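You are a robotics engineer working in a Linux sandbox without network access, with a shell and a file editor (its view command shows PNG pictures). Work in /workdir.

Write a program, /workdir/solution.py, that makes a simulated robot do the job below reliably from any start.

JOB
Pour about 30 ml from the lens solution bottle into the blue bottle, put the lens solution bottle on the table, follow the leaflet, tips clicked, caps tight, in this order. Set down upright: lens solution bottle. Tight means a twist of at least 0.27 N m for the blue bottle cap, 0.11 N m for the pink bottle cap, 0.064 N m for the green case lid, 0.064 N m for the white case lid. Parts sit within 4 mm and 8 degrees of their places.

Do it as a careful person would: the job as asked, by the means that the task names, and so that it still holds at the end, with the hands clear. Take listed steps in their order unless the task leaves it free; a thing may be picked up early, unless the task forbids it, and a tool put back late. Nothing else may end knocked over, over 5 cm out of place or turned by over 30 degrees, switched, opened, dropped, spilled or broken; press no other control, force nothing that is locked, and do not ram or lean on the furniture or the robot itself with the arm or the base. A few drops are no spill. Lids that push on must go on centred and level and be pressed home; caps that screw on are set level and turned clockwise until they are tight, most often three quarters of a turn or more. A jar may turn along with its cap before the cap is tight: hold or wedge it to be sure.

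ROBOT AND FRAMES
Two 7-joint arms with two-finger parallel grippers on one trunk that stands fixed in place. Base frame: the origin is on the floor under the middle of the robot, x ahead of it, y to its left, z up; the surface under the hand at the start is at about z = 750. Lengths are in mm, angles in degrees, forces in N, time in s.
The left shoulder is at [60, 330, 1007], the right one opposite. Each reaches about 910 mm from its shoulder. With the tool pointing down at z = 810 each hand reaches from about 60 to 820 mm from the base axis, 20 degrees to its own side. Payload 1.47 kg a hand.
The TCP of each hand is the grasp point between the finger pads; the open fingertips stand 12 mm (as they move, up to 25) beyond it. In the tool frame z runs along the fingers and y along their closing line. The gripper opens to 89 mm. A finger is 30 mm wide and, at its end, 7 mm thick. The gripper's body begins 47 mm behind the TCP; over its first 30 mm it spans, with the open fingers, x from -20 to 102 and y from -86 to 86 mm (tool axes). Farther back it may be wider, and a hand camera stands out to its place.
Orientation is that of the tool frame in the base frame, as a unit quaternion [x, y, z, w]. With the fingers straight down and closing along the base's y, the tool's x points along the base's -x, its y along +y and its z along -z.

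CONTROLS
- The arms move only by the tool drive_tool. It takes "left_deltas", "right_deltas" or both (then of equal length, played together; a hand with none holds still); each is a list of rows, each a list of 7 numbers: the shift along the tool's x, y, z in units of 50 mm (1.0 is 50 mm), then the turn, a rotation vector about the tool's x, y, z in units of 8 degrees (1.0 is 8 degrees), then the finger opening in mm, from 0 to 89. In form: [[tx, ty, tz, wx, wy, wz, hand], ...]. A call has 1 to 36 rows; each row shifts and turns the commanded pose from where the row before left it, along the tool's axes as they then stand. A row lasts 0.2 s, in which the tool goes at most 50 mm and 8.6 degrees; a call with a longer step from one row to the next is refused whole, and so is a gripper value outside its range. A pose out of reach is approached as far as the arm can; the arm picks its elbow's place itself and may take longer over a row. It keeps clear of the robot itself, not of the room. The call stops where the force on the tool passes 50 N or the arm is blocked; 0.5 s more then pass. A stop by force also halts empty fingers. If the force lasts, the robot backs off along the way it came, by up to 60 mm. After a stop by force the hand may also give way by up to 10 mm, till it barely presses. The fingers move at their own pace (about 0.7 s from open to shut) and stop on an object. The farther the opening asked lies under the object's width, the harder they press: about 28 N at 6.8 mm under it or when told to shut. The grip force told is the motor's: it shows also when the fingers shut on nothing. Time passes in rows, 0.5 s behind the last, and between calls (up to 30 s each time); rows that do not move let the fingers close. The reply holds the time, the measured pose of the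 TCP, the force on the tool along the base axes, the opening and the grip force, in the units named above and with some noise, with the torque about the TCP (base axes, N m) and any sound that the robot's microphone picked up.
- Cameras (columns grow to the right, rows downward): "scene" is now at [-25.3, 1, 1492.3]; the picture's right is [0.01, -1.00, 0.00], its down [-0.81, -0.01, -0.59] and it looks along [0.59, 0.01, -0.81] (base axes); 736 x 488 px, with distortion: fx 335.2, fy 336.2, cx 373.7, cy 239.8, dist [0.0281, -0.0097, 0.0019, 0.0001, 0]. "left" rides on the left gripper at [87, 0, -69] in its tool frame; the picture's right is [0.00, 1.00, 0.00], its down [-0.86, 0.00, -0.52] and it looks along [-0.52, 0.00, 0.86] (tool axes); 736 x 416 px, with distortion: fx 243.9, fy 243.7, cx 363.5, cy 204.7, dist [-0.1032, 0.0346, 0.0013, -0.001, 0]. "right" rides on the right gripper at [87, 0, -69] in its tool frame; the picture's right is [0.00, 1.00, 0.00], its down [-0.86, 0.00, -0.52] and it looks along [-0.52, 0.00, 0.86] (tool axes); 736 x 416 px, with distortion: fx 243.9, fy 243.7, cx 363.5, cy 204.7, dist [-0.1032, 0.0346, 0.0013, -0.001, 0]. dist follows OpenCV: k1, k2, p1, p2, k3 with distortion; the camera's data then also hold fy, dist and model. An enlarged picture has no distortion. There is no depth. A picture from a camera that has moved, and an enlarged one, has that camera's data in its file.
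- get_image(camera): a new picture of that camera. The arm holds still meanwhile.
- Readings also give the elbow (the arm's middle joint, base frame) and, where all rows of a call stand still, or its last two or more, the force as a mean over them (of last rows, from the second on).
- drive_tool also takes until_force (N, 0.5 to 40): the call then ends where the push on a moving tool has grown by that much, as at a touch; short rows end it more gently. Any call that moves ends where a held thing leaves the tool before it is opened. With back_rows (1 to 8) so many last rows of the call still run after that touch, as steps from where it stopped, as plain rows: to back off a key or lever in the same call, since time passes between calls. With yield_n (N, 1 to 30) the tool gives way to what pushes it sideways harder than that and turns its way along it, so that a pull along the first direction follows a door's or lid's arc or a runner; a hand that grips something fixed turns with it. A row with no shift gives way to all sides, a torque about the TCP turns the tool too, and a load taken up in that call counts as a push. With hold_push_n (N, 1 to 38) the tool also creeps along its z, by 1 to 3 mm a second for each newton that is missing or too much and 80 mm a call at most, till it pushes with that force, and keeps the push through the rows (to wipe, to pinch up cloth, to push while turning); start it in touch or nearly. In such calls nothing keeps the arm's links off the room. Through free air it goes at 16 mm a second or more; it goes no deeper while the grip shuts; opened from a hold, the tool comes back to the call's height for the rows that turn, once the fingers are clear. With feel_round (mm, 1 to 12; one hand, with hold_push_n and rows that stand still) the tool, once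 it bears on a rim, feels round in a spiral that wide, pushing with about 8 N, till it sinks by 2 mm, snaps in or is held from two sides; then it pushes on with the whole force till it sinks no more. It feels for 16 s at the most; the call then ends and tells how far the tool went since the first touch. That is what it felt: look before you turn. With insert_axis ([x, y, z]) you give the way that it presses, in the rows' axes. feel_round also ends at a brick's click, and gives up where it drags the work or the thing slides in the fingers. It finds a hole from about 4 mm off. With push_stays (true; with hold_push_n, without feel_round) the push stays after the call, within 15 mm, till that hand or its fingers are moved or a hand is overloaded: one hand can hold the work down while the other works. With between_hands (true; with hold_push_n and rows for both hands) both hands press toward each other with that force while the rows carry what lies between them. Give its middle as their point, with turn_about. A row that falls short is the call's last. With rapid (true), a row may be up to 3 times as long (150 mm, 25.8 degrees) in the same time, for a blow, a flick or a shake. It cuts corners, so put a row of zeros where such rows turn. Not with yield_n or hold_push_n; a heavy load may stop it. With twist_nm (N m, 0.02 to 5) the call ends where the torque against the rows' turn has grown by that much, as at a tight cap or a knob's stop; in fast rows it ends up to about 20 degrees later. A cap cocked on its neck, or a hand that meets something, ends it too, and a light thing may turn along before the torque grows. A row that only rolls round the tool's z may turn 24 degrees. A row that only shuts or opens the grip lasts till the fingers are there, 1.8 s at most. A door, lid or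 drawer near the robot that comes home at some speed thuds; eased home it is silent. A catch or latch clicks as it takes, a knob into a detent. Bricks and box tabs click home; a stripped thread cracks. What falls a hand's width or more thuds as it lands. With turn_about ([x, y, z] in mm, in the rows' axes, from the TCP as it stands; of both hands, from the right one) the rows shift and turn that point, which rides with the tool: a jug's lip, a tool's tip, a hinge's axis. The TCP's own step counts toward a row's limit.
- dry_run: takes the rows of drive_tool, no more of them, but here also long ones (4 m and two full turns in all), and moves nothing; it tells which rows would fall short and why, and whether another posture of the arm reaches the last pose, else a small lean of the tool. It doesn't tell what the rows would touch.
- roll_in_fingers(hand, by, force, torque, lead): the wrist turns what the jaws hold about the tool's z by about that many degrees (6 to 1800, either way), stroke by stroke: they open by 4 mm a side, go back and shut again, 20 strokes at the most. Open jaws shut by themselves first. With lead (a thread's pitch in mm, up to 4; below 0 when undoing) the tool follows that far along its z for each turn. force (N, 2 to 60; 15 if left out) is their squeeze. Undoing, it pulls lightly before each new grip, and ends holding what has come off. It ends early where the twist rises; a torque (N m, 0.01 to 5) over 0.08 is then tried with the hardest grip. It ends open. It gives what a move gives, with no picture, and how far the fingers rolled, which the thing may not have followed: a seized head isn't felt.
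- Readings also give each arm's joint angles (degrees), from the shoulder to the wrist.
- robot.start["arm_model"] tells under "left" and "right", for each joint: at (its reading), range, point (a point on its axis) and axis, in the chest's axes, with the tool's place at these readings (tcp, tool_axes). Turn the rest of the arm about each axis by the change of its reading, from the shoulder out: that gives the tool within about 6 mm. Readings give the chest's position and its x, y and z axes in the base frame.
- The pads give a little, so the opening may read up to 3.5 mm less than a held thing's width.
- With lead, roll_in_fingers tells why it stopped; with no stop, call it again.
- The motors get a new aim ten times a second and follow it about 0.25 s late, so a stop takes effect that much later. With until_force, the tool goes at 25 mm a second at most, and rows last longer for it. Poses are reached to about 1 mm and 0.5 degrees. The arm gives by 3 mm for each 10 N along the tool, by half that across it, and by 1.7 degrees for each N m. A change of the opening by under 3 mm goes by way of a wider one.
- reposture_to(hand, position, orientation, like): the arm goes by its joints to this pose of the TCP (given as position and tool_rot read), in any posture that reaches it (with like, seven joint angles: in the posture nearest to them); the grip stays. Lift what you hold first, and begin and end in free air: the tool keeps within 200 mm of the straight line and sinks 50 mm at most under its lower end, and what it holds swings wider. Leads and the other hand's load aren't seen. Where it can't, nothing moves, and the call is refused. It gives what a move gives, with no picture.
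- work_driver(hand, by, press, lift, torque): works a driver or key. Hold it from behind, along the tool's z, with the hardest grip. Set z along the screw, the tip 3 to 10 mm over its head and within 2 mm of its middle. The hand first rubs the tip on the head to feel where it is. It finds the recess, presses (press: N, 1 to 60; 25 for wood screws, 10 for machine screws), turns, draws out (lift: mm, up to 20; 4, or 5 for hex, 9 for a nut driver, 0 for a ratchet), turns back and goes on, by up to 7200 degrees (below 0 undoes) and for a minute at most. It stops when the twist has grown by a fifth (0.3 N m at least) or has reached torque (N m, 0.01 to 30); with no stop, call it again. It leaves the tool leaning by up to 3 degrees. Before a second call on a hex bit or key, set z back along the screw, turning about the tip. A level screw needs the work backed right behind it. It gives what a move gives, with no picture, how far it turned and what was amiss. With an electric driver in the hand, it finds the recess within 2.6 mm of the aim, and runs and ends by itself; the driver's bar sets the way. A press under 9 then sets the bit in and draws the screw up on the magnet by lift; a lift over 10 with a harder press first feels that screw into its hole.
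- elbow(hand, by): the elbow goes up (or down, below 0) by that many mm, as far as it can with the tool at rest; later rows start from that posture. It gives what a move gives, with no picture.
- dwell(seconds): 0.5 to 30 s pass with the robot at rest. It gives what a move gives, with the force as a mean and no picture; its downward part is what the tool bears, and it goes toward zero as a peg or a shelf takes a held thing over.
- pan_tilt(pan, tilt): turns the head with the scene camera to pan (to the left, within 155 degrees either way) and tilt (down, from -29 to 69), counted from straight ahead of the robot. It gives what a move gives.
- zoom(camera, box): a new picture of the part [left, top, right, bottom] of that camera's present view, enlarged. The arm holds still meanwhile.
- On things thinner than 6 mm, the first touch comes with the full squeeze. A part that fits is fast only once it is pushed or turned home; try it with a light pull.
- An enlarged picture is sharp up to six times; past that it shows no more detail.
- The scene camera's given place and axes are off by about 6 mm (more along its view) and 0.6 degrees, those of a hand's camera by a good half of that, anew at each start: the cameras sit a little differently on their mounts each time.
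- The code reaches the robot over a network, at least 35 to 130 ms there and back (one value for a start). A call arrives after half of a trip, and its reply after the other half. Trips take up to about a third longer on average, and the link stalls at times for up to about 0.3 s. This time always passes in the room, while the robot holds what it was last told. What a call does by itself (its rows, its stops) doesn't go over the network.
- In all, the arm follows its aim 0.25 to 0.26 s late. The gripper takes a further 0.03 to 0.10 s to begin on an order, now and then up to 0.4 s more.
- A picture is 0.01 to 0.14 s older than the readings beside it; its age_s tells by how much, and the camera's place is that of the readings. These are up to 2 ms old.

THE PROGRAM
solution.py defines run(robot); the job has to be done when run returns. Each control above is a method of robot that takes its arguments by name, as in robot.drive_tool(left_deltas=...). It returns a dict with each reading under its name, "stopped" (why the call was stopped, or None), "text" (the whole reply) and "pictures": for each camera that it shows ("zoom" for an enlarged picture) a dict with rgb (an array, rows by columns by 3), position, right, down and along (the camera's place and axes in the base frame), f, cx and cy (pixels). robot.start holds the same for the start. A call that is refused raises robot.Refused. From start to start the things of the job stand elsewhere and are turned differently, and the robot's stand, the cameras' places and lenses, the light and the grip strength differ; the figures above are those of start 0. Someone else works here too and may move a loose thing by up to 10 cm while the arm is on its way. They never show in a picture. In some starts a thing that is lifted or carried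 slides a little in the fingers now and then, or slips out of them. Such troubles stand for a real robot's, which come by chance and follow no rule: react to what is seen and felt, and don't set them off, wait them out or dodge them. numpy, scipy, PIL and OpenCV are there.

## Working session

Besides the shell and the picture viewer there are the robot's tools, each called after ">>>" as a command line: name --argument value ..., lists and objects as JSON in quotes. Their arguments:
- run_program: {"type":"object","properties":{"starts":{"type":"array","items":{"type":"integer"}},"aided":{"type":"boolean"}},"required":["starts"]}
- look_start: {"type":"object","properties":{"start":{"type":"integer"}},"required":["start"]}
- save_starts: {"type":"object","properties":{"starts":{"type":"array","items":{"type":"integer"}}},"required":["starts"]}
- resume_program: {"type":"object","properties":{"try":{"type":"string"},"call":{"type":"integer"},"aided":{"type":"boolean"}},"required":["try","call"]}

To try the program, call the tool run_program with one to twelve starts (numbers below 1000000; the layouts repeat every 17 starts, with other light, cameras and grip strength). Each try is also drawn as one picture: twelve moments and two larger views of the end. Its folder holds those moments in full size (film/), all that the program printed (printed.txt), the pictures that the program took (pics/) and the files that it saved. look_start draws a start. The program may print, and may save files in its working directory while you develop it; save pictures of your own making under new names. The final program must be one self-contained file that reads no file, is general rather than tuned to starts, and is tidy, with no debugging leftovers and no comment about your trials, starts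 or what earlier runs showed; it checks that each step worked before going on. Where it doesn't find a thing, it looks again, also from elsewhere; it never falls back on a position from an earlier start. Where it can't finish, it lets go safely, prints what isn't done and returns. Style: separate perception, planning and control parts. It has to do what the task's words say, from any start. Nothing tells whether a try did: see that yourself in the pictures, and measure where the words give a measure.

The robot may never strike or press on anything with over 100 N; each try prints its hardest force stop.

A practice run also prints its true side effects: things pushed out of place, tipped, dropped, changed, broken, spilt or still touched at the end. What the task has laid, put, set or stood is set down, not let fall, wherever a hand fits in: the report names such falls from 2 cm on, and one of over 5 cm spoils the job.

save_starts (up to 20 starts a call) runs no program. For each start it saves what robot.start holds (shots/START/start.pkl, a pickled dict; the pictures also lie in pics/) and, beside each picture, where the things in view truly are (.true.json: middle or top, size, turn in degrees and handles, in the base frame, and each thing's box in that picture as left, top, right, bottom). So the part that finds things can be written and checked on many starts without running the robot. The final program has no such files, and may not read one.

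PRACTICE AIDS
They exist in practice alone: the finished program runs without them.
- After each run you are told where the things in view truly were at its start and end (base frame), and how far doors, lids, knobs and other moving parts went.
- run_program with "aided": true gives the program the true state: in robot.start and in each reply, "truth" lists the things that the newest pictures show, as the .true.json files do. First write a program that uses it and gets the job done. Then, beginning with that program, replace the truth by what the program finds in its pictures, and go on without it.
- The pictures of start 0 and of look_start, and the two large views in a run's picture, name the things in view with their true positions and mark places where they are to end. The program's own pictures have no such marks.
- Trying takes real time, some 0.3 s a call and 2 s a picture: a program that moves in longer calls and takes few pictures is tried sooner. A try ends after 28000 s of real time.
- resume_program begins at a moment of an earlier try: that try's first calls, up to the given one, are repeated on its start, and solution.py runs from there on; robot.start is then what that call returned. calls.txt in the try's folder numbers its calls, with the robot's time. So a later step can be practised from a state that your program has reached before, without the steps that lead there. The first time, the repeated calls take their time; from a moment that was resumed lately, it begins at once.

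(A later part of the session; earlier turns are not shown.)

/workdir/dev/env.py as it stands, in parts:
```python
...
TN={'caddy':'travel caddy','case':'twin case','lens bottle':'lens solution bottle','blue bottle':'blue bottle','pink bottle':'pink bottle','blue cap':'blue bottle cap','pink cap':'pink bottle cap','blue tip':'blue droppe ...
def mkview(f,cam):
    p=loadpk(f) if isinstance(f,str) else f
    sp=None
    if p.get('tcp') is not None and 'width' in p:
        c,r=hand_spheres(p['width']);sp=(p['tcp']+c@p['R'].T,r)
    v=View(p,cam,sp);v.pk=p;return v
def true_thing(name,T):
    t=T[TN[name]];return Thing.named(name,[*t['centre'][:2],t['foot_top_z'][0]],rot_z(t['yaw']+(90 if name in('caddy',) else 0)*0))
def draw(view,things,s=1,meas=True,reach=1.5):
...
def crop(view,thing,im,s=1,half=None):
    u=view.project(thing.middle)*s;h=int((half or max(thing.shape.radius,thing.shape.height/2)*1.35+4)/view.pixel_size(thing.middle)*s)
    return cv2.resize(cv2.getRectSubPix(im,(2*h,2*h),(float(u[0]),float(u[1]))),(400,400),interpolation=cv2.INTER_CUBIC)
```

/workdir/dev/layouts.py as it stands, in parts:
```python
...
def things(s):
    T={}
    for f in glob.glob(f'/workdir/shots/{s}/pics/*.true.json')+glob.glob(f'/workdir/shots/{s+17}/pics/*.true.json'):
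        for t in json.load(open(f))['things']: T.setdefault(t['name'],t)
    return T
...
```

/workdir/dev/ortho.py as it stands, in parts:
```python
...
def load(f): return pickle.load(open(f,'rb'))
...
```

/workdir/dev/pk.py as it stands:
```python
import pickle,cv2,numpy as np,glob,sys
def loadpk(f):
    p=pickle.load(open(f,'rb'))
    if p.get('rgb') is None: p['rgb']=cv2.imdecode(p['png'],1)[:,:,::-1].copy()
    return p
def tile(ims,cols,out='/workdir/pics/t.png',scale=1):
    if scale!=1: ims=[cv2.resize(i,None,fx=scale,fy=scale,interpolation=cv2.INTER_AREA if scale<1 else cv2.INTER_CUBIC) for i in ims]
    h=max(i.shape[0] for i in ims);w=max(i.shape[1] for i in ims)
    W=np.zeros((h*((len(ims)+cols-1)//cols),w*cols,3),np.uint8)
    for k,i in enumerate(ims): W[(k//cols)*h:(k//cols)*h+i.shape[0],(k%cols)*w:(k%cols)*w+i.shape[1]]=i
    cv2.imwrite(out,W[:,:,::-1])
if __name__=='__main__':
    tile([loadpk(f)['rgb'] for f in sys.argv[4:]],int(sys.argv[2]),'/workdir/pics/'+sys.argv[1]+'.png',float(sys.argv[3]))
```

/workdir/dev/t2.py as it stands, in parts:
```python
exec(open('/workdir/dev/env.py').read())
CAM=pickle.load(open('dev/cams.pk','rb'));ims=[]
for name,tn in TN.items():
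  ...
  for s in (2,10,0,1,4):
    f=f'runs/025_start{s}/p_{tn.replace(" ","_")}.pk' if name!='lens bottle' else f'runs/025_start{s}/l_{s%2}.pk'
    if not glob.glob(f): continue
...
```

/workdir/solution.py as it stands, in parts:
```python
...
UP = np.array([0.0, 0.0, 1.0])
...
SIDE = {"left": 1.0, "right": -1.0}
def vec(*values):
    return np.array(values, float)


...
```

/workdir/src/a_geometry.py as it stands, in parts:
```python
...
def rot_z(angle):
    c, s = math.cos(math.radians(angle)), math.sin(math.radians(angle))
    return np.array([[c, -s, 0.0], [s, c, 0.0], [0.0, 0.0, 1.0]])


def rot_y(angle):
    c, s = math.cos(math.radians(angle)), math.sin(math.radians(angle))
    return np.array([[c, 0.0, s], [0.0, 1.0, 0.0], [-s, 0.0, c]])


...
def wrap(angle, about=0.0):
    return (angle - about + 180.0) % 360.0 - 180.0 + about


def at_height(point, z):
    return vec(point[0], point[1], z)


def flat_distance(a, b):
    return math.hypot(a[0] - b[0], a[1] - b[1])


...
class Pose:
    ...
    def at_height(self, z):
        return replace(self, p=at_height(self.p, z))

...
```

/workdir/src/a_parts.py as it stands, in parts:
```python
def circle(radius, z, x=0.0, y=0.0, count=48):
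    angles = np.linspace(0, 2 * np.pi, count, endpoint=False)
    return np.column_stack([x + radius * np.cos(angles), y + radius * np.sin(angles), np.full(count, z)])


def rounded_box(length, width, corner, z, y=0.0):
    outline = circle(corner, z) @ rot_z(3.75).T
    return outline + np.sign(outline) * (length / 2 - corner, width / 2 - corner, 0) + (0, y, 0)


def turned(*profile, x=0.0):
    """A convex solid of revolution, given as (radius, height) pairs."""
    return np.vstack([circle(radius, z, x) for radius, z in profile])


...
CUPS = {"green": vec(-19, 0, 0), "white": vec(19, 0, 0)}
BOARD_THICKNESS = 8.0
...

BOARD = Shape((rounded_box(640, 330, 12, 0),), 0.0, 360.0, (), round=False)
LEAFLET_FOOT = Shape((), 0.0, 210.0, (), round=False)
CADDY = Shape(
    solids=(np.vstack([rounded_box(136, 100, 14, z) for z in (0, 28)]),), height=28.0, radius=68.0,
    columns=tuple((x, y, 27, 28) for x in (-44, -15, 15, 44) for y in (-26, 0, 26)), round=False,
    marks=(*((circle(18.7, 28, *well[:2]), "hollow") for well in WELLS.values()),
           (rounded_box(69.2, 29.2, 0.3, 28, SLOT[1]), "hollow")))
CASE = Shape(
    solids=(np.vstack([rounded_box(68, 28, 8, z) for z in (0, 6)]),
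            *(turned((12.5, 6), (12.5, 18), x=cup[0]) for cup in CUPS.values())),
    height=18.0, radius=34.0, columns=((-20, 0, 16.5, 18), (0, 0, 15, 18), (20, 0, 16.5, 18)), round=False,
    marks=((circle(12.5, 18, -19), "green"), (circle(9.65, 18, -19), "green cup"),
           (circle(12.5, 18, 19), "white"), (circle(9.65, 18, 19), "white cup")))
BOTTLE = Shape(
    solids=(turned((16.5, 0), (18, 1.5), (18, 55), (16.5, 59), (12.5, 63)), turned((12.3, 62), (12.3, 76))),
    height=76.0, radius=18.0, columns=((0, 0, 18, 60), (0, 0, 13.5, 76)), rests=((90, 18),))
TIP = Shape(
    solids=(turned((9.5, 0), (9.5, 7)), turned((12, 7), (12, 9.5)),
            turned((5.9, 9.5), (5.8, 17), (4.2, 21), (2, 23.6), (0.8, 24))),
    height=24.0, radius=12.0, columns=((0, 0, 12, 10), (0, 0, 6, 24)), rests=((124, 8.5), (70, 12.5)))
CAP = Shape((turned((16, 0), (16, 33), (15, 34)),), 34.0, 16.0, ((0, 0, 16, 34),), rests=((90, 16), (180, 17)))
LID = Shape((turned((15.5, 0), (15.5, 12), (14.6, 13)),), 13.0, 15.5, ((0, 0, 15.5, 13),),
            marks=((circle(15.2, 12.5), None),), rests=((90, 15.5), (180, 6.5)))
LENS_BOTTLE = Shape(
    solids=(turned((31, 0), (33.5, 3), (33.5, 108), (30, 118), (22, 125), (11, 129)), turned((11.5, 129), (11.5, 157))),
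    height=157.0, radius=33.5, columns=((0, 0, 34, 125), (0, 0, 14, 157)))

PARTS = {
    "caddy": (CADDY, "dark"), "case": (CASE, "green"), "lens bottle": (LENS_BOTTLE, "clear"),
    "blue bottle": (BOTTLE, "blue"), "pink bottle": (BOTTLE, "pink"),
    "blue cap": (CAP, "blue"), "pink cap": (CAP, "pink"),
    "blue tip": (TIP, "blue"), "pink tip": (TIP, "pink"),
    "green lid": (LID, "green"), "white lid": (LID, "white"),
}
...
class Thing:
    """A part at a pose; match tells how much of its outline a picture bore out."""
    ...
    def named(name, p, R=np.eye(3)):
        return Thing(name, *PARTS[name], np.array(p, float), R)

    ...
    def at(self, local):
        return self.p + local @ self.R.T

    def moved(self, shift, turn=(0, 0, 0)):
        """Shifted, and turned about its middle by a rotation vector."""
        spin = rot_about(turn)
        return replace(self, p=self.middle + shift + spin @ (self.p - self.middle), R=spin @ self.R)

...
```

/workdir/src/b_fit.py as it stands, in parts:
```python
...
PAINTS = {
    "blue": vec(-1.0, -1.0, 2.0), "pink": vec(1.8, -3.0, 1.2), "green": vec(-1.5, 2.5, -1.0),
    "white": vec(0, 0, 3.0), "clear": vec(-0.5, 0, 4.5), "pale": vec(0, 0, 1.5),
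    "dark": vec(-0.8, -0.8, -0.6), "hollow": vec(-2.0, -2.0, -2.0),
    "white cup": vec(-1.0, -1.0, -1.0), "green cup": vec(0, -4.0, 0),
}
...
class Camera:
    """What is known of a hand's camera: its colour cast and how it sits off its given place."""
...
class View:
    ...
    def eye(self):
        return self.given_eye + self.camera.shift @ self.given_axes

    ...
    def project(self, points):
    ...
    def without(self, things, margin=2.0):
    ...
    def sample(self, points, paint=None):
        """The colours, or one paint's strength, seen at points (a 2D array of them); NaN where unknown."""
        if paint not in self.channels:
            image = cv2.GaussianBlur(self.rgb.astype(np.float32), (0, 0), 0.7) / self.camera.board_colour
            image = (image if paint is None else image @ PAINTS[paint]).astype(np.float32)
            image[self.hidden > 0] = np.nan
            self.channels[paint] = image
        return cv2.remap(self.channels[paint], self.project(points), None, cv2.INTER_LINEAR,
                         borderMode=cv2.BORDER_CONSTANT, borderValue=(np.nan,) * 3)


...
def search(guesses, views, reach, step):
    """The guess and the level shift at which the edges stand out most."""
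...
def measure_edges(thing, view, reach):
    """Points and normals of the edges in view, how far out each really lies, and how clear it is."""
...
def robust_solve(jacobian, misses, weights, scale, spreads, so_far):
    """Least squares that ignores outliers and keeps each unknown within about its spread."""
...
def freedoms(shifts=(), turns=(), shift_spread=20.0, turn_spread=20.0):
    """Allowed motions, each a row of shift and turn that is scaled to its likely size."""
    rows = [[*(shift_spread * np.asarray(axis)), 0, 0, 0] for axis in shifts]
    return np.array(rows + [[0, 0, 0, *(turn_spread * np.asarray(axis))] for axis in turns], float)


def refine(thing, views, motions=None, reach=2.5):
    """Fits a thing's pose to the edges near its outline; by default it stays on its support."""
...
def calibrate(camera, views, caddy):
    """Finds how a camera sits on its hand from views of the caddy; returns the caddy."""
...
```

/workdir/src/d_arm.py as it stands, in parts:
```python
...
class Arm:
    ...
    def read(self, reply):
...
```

View /workdir/pics/t.png

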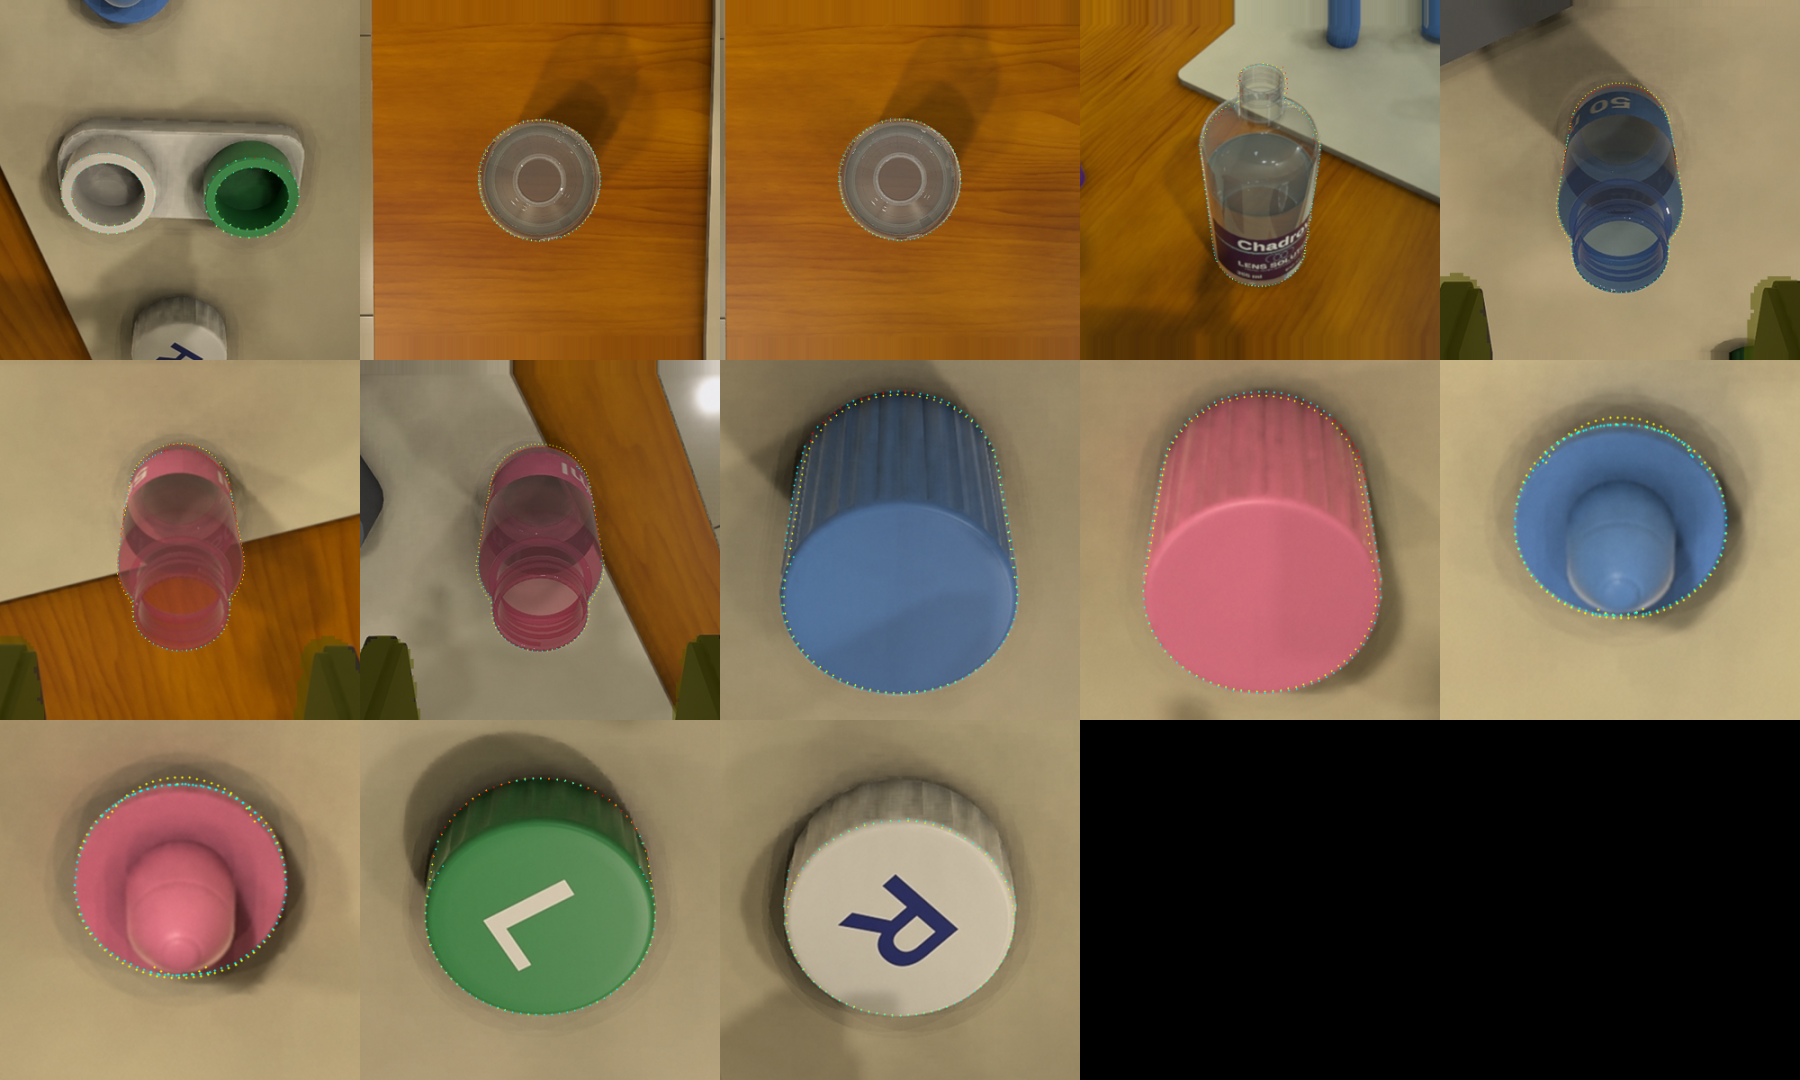

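```bash
cd /workdir && python - <<'EOF'
import re
s=open('src/b_fit.py').read()
s=s.replace("""            image = (image if paint is None else image @ PAINTS[paint]).astype(np.float32)
""","""            if paint in ("blue", "pink", "green"):
                image /= 0.15 + image.mean(axis=2, keepdims=True)
            image = (image if paint is None else image @ PAINTS[paint]).astype(np.float32)
""")
open('src/b_fit.py','w').write(s)
s=open('src/a_parts.py').read()
s=s.replace("turned((9.5, 0), (9.5, 7))","turned((8.2, 0), (9.8, 3), (9.8, 7))").replace("turned((16, 0), (16, 33), (15, 34))","turned((16.5, 0), (16.5, 32), (15, 34))")
open('src/a_parts.py','w').write(s)
EOF
cat > dev/t3.py <<'EOF'
exec(open('/workdir/dev/env.py').read())
CAM=pickle.load(open('dev/cams.pk','rb'));ims=[]
from collections import defaultdict
res=defaultdict(list);zs=defaultdict(list)
for name,tn in TN.items():
  for s in (2,10,0,1,4):
   for f in [f'runs/025_start{s}/p_{tn.replace(" ","_")}.pk'] if name!='lens bottle' else [f'runs/025_start{s}/l_{k}.pk' for k in(1,2)]:
    if not glob.glob(f) or (name,s)==('blue tip',10): continue
    p=loadpk(f);cam=Camera(*CAM[s,p['hand']]);v=mkview(p,cam)
    T={t['name']:t for t in p['truth']};t=true_thing(name,T).moved(vec(0,0,-.5))
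    r=refine(search([t],[v],4,1),[v]);z=refine(r,[v],freedoms(np.eye(3)))
    P,N,m,w=measure_edges(r,v,1.5);k=name.split()[-1] if name not in('lens bottle','white lid') else name
    zs[k].append((round(z.p[2]-r.p[2],1),round(r.match,2)))
    res[k].append(np.column_stack([P[:,2]-r.p[2],m,w]))
for k,r in res.items():
    r=np.vstack(r);r=r[r[:,2]>.5];print(k,zs[k]);h=r[:,0].max()
    b=np.round(r[:,0]/(h/12))
    print('   ',' '.join('%.0f:%.2f(%d)'%(r[b==i,0].mean(),np.median(r[b==i,1]),(b==i).sum()) for i in np.unique(b)))
cam=Camera(vec(160,155,125))
for f,name,xy in (('blue_bottle','blue bottle',(511,87)),('pink_bottle','pink bottle',(496,-308)),('pink_dropper_tip','pink tip',(505,-194)),('pink_bottle_cap','pink cap',(332,-276))):
    v=mkview(f'runs/004_start6/{f}_side.pkl',cam);r=refine(search([Thing.named(name,[*xy,758])],[v],10,1),[v]);r=refine(r,[v],freedoms(np.eye(3)),1.5);ims.append(crop(v,r,draw(v,[r],2),2));print(name,r.p,r.match)
tile(ims,4,scale=1.1)
EOF
python dev/t3.py
```

```text
case [(np.float64(0.2), np.float64(0.98)), (np.float64(0.1), np.float64(0.97))]
    18:0.01(211)
lens bottle [(np.float64(4.0), np.float64(0.62)), (np.float64(5.5), np.float64(0.71)), (np.float64(6.2), np.float64(0.65)), (np.float64(5.6), np.float64(0.79)), (np.float64(0.4), np.float64(0.66)), (np.float64(4.0), np.float64(0.61)), (np.float64(5.5), np.float64(0.55))]
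    3:-0.04(268) 13:0.00(37) 26:0.01(43) 39:-0.12(43) 52:0.02(42) 66:0.11(43) 78:0.10(40) 91:0.16(40) 106:0.53(107) 117:1.86(123) 146:0.22(19) 157:-0.41(93)
bottle [(np.float64(-1.9), np.float64(0.75)), (np.float64(-5.0), np.float64(0.74)), (np.float64(-5.2), np.float64(0.76)), (np.float64(-3.3), np.float64(0.66)), (np.float64(-5.1), np.float64(0.58)), (np.float64(-4.9), np.float64(0.6))]
    2:-0.43(225) 6:-0.16(28) 13:0.04(27) 19:0.23(27) 25:0.24(24) 32:0.05(20) 38:-0.08(26) 44:-0.27(26) 51:-0.23(28) 56:-0.67(146) 73:-0.02(3) 76:-0.27(192)
cap [(np.float64(1.0), np.float64(0.98)), (np.float64(0.5), np.float64(0.99)), (np.float64(1.5), np.float64(0.98)), (np.float64(1.1), np.float64(0.97)), (np.float64(2.1), np.float64(0.97)), (np.float64(1.9), np.float64(0.97)), (np.float64(1.1), np.float64(0.99))]
    0:0.13(273) 3:0.16(15) 6:0.16(19) 9:0.19(21) 12:0.20(15) 14:0.16(18) 17:0.17(17) 20:0.12(18) 22:0.14(15) 26:0.12(24) 29:0.09(17) 32:0.14(260) 34:0.27(76)
tip [(np.float64(-0.6), np.float64(0.95)), (np.float64(-1.5), np.float64(0.97)), (np.float64(0.4), np.float64(0.91)), (np.float64(0.1), np.float64(0.96)), (np.float64(-1.4), np.float64(0.97))]
    3:0.30(106) 7:-0.17(193) 9:-0.08(232) 21:0.36(38)
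lid [(np.float64(-0.2), np.float64(0.95)), (np.float64(-0.8), np.float64(0.96)), (np.float64(-0.7), np.float64(0.97))]
    0:-0.06(115) 1:-1.14(1) 2:-0.77(5) 3:-0.72(1) 4:-0.47(2) 5:-0.44(3) 6:-0.30(2) 7:-0.17(4) 8:-0.21(1) 9:-0.08(4) 10:-0.05(2) 11:-0.05(4) 12:-0.06(135)
white lid [(np.float64(1.7), np.float64(0.95)), (np.float64(2.2), np.float64(0.96))]
    12:0.17(160)
blue bottle [508.48  86.58 756.33] 0.9089830444230662
pink bottle [ 494.03 -308.67  756.15] 0.8530358199949388
pink tip [ 507.   -194.71  752.54] 0.92238717031951
pink cap [ 327.94 -276.55  759.76] 0.986165421640771
```

View /workdir/pics/t.png

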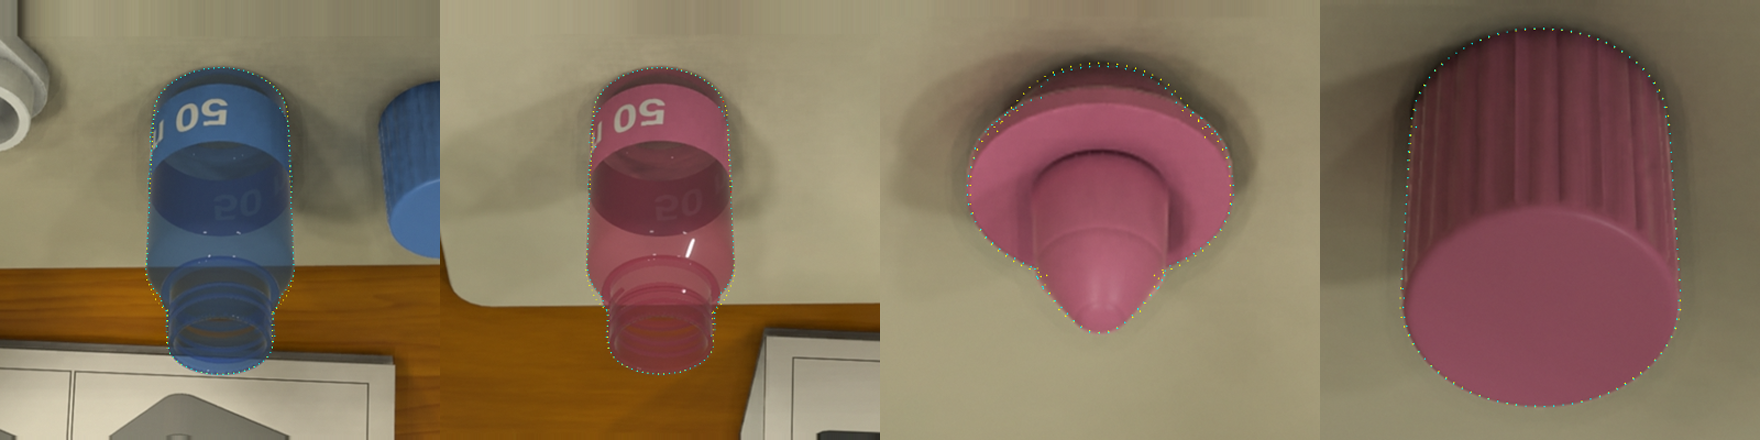

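```bash
cd /workdir && cat > dev/t4.py <<'EOF'
exec(open('/workdir/dev/env.py').read())
CAM=pickle.load(open('dev/cams.pk','rb'))
def data(names):
  D=[]
  for name in names:
   for s in (2,10,0,1,4):
    for f in [f'runs/025_start{s}/p_{TN[name].replace(" ","_")}.pk'] if name!='lens bottle' else [f'runs/025_start{s}/l_{k}.pk' for k in(0,1,2)]:
     if not glob.glob(f) or (name,s)==('blue tip',10): continue
     p=loadpk(f);cam=Camera(*CAM[s,p['hand']]);v=mkview(p,cam)
     T={t['name']:t for t in p['truth']};t=true_thing(name,T).moved(vec(0,0,-.5))
     D.append([refine(search([t],[v],4,1),[v]),v,None])
  cam=Camera(vec(160,155,125))
  for f,name,xy in (('blue_bottle','blue bottle',(511,87)),('pink_bottle','pink bottle',(496,-308)),('pink_dropper_tip','pink tip',(505,-194))):
    if name in names:
      v=mkview(f'runs/004_start6/{f}_side.pkl',cam);D.append([refine(search([Thing.named(name,[*xy,758])],[v],10,1),[v]),v,None])
  return D
def opt(names,make,x):
    D=data(names);x=np.array(x,float);x0=x.copy()
    def cost(x):
        c=0
        for t,v,m in D:
            t=replace(t,shape=replace(t.shape,solids=make(*x)));P,N,e,w=measure_edges(t,v,2.0)
            J=N[:,:2];d=robust_solve(J,e,w,.4,[9,9],np.zeros(2));e=e-J@d
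            c+=np.sum(w**2*e*e/(e*e+.16))/np.sum(w**2)
        return c/len(D)+2e-4*np.sum((x-x0)**2)
    b=cost(x);print(b)
    for st in(1,1,1,.5,.5,.2,.2,.1):
        for i in range(len(x)):
            for d in(st,-st):
                y=x.copy();y[i]+=d;c=cost(y)
                if c<b: b,x=c,y;break
    print(names,b,x)
opt(['blue bottle','pink bottle'],lambda a,b,r,c,d,e,n,h:(turned((a,0),(r,b),(r,c),(d,e),(n,62)),turned((n,62),(n,h))),[15.5,3,18,52,16,58,12.1,76])
opt(['blue tip','pink tip'],lambda a,b,r,f0,f1,fr,n,m:(turned((a,0),(r,b),(r,7.5)),turned((fr,f0),(fr,f1)),turned((n,9.5),(n,17),(m,21),(2,23.6),(.8,24))),[8.5,2,9.8,8,9.5,12,5.9,4.4])
opt(['lens bottle'],lambda a,r,c,d,e,g,n:(turned((a,0),(r,3),(r,c),(30,d),(22,e),(11,g)),turned((n,g),(n,157))),[31,33.5,114,123,129,133,11.3])
EOF
python dev/t4.py
```

```text
0.2896063464629598
['blue bottle', 'pink bottle'] 0.2717785758343446 [16.1  2.6 18.  52.  15.8 58.  12.  75.9]
0.20603414206968232
['blue tip', 'pink tip'] 0.1511204027529945 [ 7.1  2.7  9.9  7.4  9.3 12.   5.9  3.5]
0.24482298166408453
['lens bottle'] 0.2231929852663159 [ 31.   33.5 113.5 122.5 129.8 132.2  11.1]
```

```bash
cd /workdir && python - <<'EOF'
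s=open('src/a_parts.py').read()
s=s.replace("turned((16.5, 0), (18, 1.5), (18, 55), (16.5, 59), (12.5, 63)), turned((12.3, 62), (12.3, 76))","turned((16, 0), (18, 2.6), (18, 52), (15.8, 58), (12, 62)), turned((12, 62), (12, 76))")
s=s.replace("turned((8.2, 0), (9.8, 3), (9.8, 7)), turned((12, 7), (12, 9.5))","turned((7.5, 0), (9.9, 2.7), (9.9, 7.4)), turned((12, 7.4), (12, 9.3))").replace("(5.9, 9.5), (5.8, 17), (4.2, 21)","(5.9, 9.3), (5.9, 17), (3.8, 21)")
s=s.replace("turned((16.5, 0), (16.5, 32), (15, 34))","turned((16.6, 0), (16.6, 32.3), (15.3, 34))").replace("((0, 0, 16, 34),), rests=((90, 16)","((0, 0, 16.6, 34),), rests=((90, 16.5)")
s=s.replace("(33.5, 108), (30, 118), (22, 125), (11, 129)), turned((11.5, 129), (11.5, 157))","(33.5, 113), (30, 122), (22, 129), (11, 132)), turned((11, 132), (11, 157))").replace("(0, 0, 34, 125)","(0, 0, 34, 128)")
s=s.replace("circle(15.2, 12.5)","circle(15.4, 12.4)")
open('src/a_parts.py','w').write(s)
EOF
cat > src/b_survey.py <<'EOF'


# =============================================================================
# Perception: what stands where
# =============================================================================

TABLE_HEIGHT = 750.0
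MAP_STEP = 4.0
MAP = np.dstack([*np.mgrid[190:760:MAP_STEP, -640:660:MAP_STEP], np.zeros((143, 325))])


@dataclass
class World:
    """The board, the leaflet behind it, the bare table top and the things last seen."""
    board: Thing
    leaflet: Thing
    bare: np.ndarray
    things: dict = field(default_factory=dict)

    @property
    def table_height(self):
        return self.board.p[2] - BOARD_THICKNESS

    def inside_board(self, points):
        """How far points lie inside the board's edge."""
        return np.min((320, 165) - np.abs((points - self.board.p) @ self.board.R)[..., :2], axis=-1)

    def before_leaflet(self, points):
        return (self.leaflet.p - points) @ self.leaflet.R[:, 0]

    def support(self, point):
        return self.board.p[2] if self.inside_board(point) > 0 else self.table_height

    def inside_bare_table(self, point):
        cell = np.clip(np.round((point - MAP[0, 0])[:2] / MAP_STEP).astype(int), 0, np.array(self.bare.shape) - 1)
        return self.bare[tuple(cell)]

    def others(self, *names):
        return [thing for name, thing in self.things.items() if name not in names]


def board_colour(views):
    """The usual colour of the pale things that lie in front of the robot."""
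    middle = MAP[(np.abs(MAP[..., 0] - 440) < 150) & (np.abs(MAP[..., 1] + 40) < 260)] + TABLE_HEIGHT * UP
    pixels = np.vstack([cv2.remap(view.rgb, view.project(middle[None]), None, cv2.INTER_NEAREST)[0] for view in views])
    pale = pixels[pixels[:, 2] > 0.5 * pixels[:, 0]]
    return np.median(pale[pale[:, 1] > 0.6 * np.percentile(pale[:, 1], 80)], axis=0)


def find_workplace(views):
    """Finds the board, the leaflet's foot and the bare wood."""
    board = Thing("board", BOARD, "pale", vec(450, -40, TABLE_HEIGHT + BOARD_THICKNESS))
    board = search([board.moved(0, turn * UP) for turn in range(-16, 17, 4)], views[1::2], 230, 14)
    board = refine(search([board.moved(0, turn * UP) for turn in range(-3, 4)], views, 20, 3), views, reach=5)
    foot = Thing("leaflet", LEAFLET_FOOT, "pale", at_height(board.at(vec(240, 0, 0)), TABLE_HEIGHT), board.R)
    behind = [view.without([board], 8) for view in views]
    guesses = [foot.moved(vec(0, side, 0), turn * UP) for turn in range(-24, 25, 2) for side in (-100, 0, 100)]
    foot = search(guesses, behind, 72, 6)
    colours = np.nan_to_num([view.sample(MAP + TABLE_HEIGHT * UP) for view in views])
    red, green, blue = np.moveaxis(colours, -1, 0)
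    wood = (blue < 0.45 * red) & (green < 0.85 * red) & (green > 0.4 * red) & (red > 0.25)
    bare = ndimage.binary_opening(wood.any(axis=0), iterations=1)
    return World(board, foot, ndimage.distance_transform_edt(bare) * MAP_STEP)


def blobs(views, paint, z, radius, allowed, count):
    """The places at a height where a paint stands out most from what lies round it."""
    layers = np.sort([view.sample(MAP + z * UP, paint) for view in views], axis=0)
    known = np.isfinite(layers).sum(axis=0)
    fused = np.take_along_axis(layers, (np.maximum(known - 1, 0) // 2)[None], axis=0)[0]
    fused = np.where(known > 0, fused, np.nanmedian(fused))
    smooth = ndimage.gaussian_filter(fused, 0.4 * radius / MAP_STEP)
    ring = np.round(circle((1.5 * radius + 8) / MAP_STEP, 0, count=8)[:, :2]).astype(int)
    around = np.sort([np.roll(smooth, step, axis=(0, 1)) for step in ring], axis=0)[-2]
    strength = np.where(allowed, smooth - around, -np.inf)
    peaks = np.argwhere(allowed & (strength == ndimage.maximum_filter(strength, int(2 * radius / MAP_STEP) + 1)))
    return [MAP[tuple(cell)] for cell in sorted(peaks, key=lambda cell: -strength[tuple(cell)])[:count]]


def upright_guesses(name, place, world):
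    """The part standing with its coloured piece at a place, turned every way that matters."""
    thing = Thing.named(name, at_height(place, world.support(place)))
    if thing.shape.round:
        return [thing]
    anchor = CUPS["green"] if thing.shape is CASE else np.zeros(3)
    return [replace(thing, p=thing.p - rot_z(yaw) @ anchor, R=rot_z(yaw)) for yaw in range(0, 360, 8)]


def lying_guesses(name, place, world):
    shape = PARTS[name][0]
    turns = [(rot_z(yaw) @ rot_y(tilt), height) for tilt, height in shape.rests
             for yaw in (range(0, 360, 15) if tilt < 180 else [0])]
    return [Thing.named(name, at_height(place, world.support(place) + height) - shape.height / 2 * R[:, 2], R)
            for R, height in turns]


def find_part(name, views, world):
    """The best match for a part in wide views, away from the other things; None if there is none."""
    shape, paint = PARTS[name]
    allowed = (world.before_leaflet(MAP) > 10) & (world.inside_board(MAP) > (-330 if shape is LENS_BOTTLE else -130))
    for other in world.others(name):
        for x, y, radius, _ in other.shape.columns:
            allowed &= np.linalg.norm((MAP - other.at(vec(x, y, 0)))[..., :2], axis=-1) > radius + 4
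    radius = {CADDY: 48.0, CASE: 12.0}.get(shape, shape.radius)
    places = blobs(views, paint, world.board.p[2] + min(shape.height / 2, 25), radius, allowed, 2 if shape is CADDY else 5)
    best = None
    for guesses, count in ((upright_guesses, len(places)), (lying_guesses, 2 * bool(shape.rests))):
        for place in places[:count]:
            found = search(guesses(name, place, world), views, max(8.0, 0.4 * radius), 2.0 + radius / 40)
            if best is None or found.match > best.match + 0.1 * (found.lean > 45 > best.lean):
                best = found
        if best and best.match > 0.7:
            break
    return refine(best, views, reach=4) if best and best.match > 0.35 else None
EOF
cat > dev/t5.py <<'EOF'
exec(open('/workdir/dev/env.py').read())
ims=[]
for s in (0,1,2,3,4,10):
    cams={h:Camera() for h in SIDE};V=[];T={}
    for h in SIDE:
        vs=[mkview(f,cams[h]) for f in sorted(glob.glob(f'runs/025_start{s}/s_{h}*.pk'))]
        if vs: cams[h].board_colour=board_colour(vs)
        V+=vs
    for v in V: T.update({t['name']:t for t in v.pk['truth']})
    t0=time.time();W=find_workplace(V)
    print(s,len(V),'board',W.board.p,'%.1f %.2f'%(W.board.yaw,W.board.match),'leaf',W.leaflet.p,'%.1f %.2f'%(W.leaflet.yaw,W.leaflet.match),[(T[n]['centre'],T[n]['yaw']) for n in('cream work board','leaflet') if n in T],'%.1fs'%(time.time()-t0))
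    o=[];t0=time.time()
    for n in PARTS:
        t=find_part(n,V,W)
        if t is None: o.append(n+' NONE');continue
        W.things[n]=t;tr=T[TN[n]]
        o.append('%s %.1f/%.2f%s%s'%(n,flat_distance(t.middle,tr['centre']),t.match,' LEAN%d yaw%d'%(t.lean,t.yaw) if t.lean>5 else '','' if t.shape.round else ' y%.0f'%wrap(t.yaw-tr['yaw'])))
    print('  ',', '.join(o),'%.1fs'%(time.time()-t0))
    if s in(4,10): ims+=[draw(V[1],[W.board,W.leaflet,*W.things.values()],1,False),cv2.cvtColor(cv2.resize(np.clip(W.bare*4,0,255).astype(np.uint8)[::-1,::-1],(736,324)),8)]
tile(ims,2)
EOF
python dev/t5.py
```

```text
0 3 board [258.81  13.96 758.  ] -0.5 0.26 leaf [552.8   88.03 750.  ] -24.5 0.24 [([416.0, -144.0, 754.0], -90.0), ([746.0, -102.0, 883.0], -91.0)] 0.6s
   caddy NONE, case NONE, lens bottle 1.9/0.47, blue bottle 4.0/0.52, pink bottle 2.6/0.61, blue cap 3.0/0.49, pink cap 476.2/0.25 LEAN90 yaw-178, blue tip 4.1/0.67, pink tip NONE, green lid 3.0/0.56, white lid 454.4/0.24 LEAN90 yaw-176 2.7s
1 3 board [273.4   -7.93 758.  ] -3.2 0.36 leaf [531.03 132.87 750.  ] -21.2 0.18 [([416.0, -172.0, 754.0], -93.0)] 0.6s
   caddy NONE, case NONE, lens bottle 5.9/0.28, blue bottle 2.6/0.42, pink bottle 0.6/0.50, blue cap 2.9/0.46, pink cap NONE, blue tip 2.0/0.51, pink tip NONE, green lid NONE, white lid 402.9/0.21 2.9s
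2 6 board [574.88 127.13 758.  ] -1.8 0.26 leaf [742.76  19.46 750.  ] 0.2 0.28 [([411.0, -23.0, 754.0], -92.0), ([732.0, 8.0, 883.0], -95.0)] 1.2s
   caddy NONE, case 0.9/0.46 y1, lens bottle NONE, blue bottle 1.4/0.41, pink bottle 171.3/0.17, blue cap 2.5/0.55, pink cap NONE, blue tip 4.9/0.39, pink tip NONE, green lid 2.1/0.44, white lid 200.7/0.29 5.4s
3 3 board [277.03  90.78 758.  ] -1.0 0.36 leaf [552.99 -31.32 750.  ] -1.0 0.25 [([433.0, -68.0, 754.0], -91.0)] 0.6s
   caddy NONE, case 3.6/0.49 y0, lens bottle NONE, blue bottle 2.2/0.65, pink bottle 2.0/0.41, blue cap 2.4/0.54, pink cap NONE, blue tip 2.0/0.70, pink tip 5.0/0.50, green lid NONE, white lid 4.1/0.49 2.5s
4 3 board [573.5   -7.27 758.  ] -1.4 0.37 leaf [765.43 -94.95 750.  ] -13.4 0.31 [([418.0, -164.0, 754.0], -91.0), ([741.0, -137.0, 883.0], -84.0)] 0.6s
   caddy NONE, case 2.8/0.42 y-1, lens bottle 6.0/0.54, blue bottle 6.4/0.44, pink bottle 3.8/0.46, blue cap 5.5/0.65, pink cap 6.8/0.74, blue tip 7.0/0.69, pink tip 668.2/0.27, green lid 6.1/0.70, white lid 389.2/0.32 2.8s
10 6 board [ 320.94 -167.4   758.  ] 0.2 0.34 leaf [ 554.94 -326.76  750.  ] 2.2 0.56 [([474.0, -11.0, 754.0], -90.0)] 1.3s
   caddy 1.6/0.77 y0, case NONE, lens bottle NONE, blue bottle 1.0/0.66, pink bottle 0.9/0.33, blue cap 3.8/0.36, pink cap NONE, blue tip NONE, pink tip 1.4/0.79, green lid NONE, white lid 1.4/0.84 5.4s
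```

View /workdir/pics/t.png

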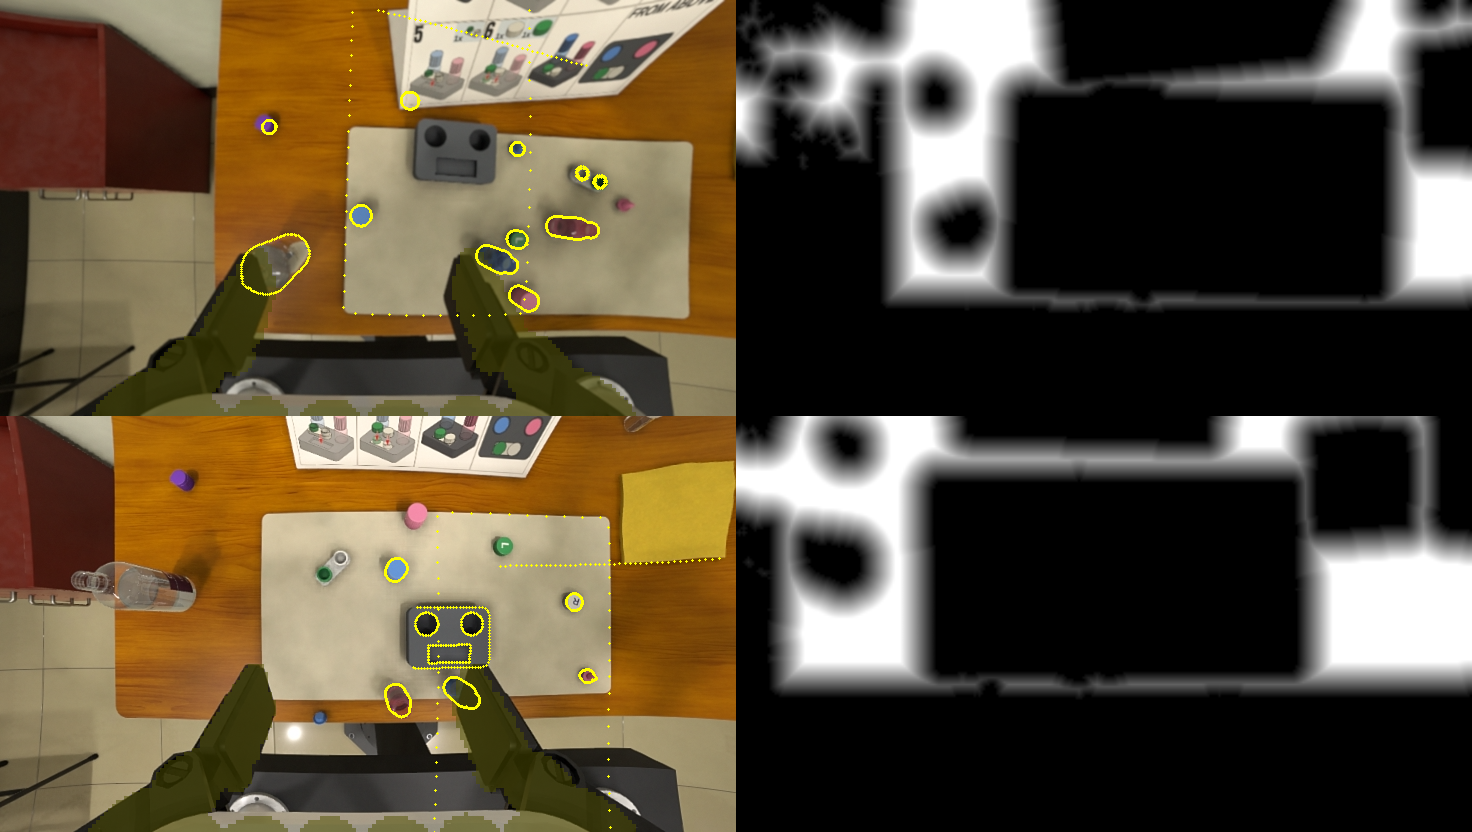

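```bash
cd /workdir && python - <<'EOF'
s=open('src/a_parts.py').read()
s=s.replace("rounded_box(640, 330, 12, 0)","rounded_box(330, 640, 12, 0)")
open('src/a_parts.py','w').write(s)
s=open('src/b_survey.py').read()
s=s.replace("np.min((320, 165)","np.min((165, 320)")
old=s[s.index("    colours = np.nan_to_num("):s.index("def blobs")]
new='''    world = World(board, foot)
    colours = np.array([view.sample(MAP + TABLE_HEIGHT * UP) for view in views])
    tints = colours[..., 1:] / (colours[..., :1] + 0.02)
    border = np.abs(world.inside_board(MAP) + 20) < 10
    wood = np.all(np.abs(tints - np.nanmedian(tints[:, border], axis=(0, 1))) < (0.09, 0.15), axis=-1)
    world.bare = MAP_STEP * ndimage.distance_transform_edt(ndimage.binary_closing(wood.any(axis=0)))
    return world


'''
s=s.replace(old,new).replace("    bare: np.ndarray\n","    bare: np.ndarray = None\n")
open('src/b_survey.py','w').write(s)
s=open('dev/t5.py').read()
s=s.replace("        W.things[n]=t;tr","""        if n=='caddy':
            for h in SIDE:
                vs=[mkview(f,cams[h]) for f in sorted(glob.glob(f'runs/025_start{s}/c_{h}*.pk'))]
                if vs: calibrate(cams[h],vs,t)
        W.things[n]=t;tr""")
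open('dev/t5.py','w').write(s)
EOF
python dev/t5.py
```

```text
0 3 board [ 415.23 -139.37  758.  ] -0.6 0.52 leaf [649.22 -94.01 750.  ] -0.6 0.99 [([416.0, -144.0, 754.0], -90.0), ([746.0, -102.0, 883.0], -91.0)] 0.6s
   caddy NONE, case 5.5/0.49 y3, lens bottle 1.9/0.47, blue bottle 4.0/0.52, pink bottle 3.8/0.57, blue cap 3.0/0.49, pink cap 3.5/0.76, blue tip 4.1/0.67, pink tip 4.7/0.88, green lid 3.0/0.56, white lid 685.7/0.44 2.2s
1 3 board [ 415.34 -173.78  758.  ] -3.1 0.37 leaf [ 672.98 -144.92  750.  ] -3.1 0.98 [([416.0, -172.0, 754.0], -93.0)] 0.6s
   caddy NONE, case 4.5/0.42 y-2, lens bottle 5.9/0.28, blue bottle 2.6/0.42, pink bottle 0.6/0.50, blue cap 2.9/0.46, pink cap NONE, blue tip 2.0/0.51, pink tip 3.3/0.72, green lid 3.1/0.45, white lid 397.6/0.24 LEAN90 yaw0 2.5s
2 6 board [413.87 -23.6  758.  ] -2.0 0.66 leaf [641.72  16.08 750.  ] -4.0 1.00 [([411.0, -23.0, 754.0], -92.0), ([732.0, 8.0, 883.0], -95.0)] 1.3s
   caddy NONE, case 0.9/0.46 y1, lens bottle NONE, blue bottle 1.4/0.41, pink bottle 166.1/0.29, blue cap 2.5/0.55, pink cap NONE, blue tip 1.8/0.65, pink tip 2.4/0.58, green lid 2.1/0.44, white lid 1.7/0.74 4.7s
3 3 board [433.9  -62.23 758.  ] -0.9 0.39 leaf [655.87 -54.14 750.  ] -4.9 0.99 [([433.0, -68.0, 754.0], -91.0)] 0.6s
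   caddy NONE, case 3.6/0.49 y0, lens bottle NONE, blue bottle 321.1/0.23, pink bottle 2.0/0.41, blue cap 215.0/0.37, pink cap 4.1/0.62, blue tip 2.0/0.70, pink tip 5.0/0.50, green lid 4.4/0.50, white lid 296.3/0.39 2.4s
4 3 board [ 414.43 -157.14  758.  ] -1.4 0.78 leaf [ 642.36 -145.04  750.  ] 6.6 0.98 [([418.0, -164.0, 754.0], -91.0), ([741.0, -137.0, 883.0], -84.0)] 0.6s
   caddy NONE, case 7.3/0.42 y-1, lens bottle 6.0/0.54, blue bottle 6.4/0.44, pink bottle 6.8/0.58, blue cap 5.5/0.65, pink cap 6.8/0.74, blue tip 7.0/0.69, pink tip 7.8/0.90, green lid 6.1/0.70, white lid 7.0/0.52 2.4s
10 6 board [475.17 -11.94 758.  ] 0.3 0.80 leaf [721.17  37.24 750.  ] -1.7 1.00 [([474.0, -11.0, 754.0], -90.0)] 1.3s
   caddy 1.6/0.77 y0, case 0.7/0.45 y0, lens bottle NONE, blue bottle 1.1/0.41, pink bottle 0.7/0.47, blue cap 1.2/0.51, pink cap 2.4/0.62, blue tip 3.7/0.46, pink tip 0.7/0.57, green lid 0.4/0.56, white lid 0.4/0.62 4.8s
```

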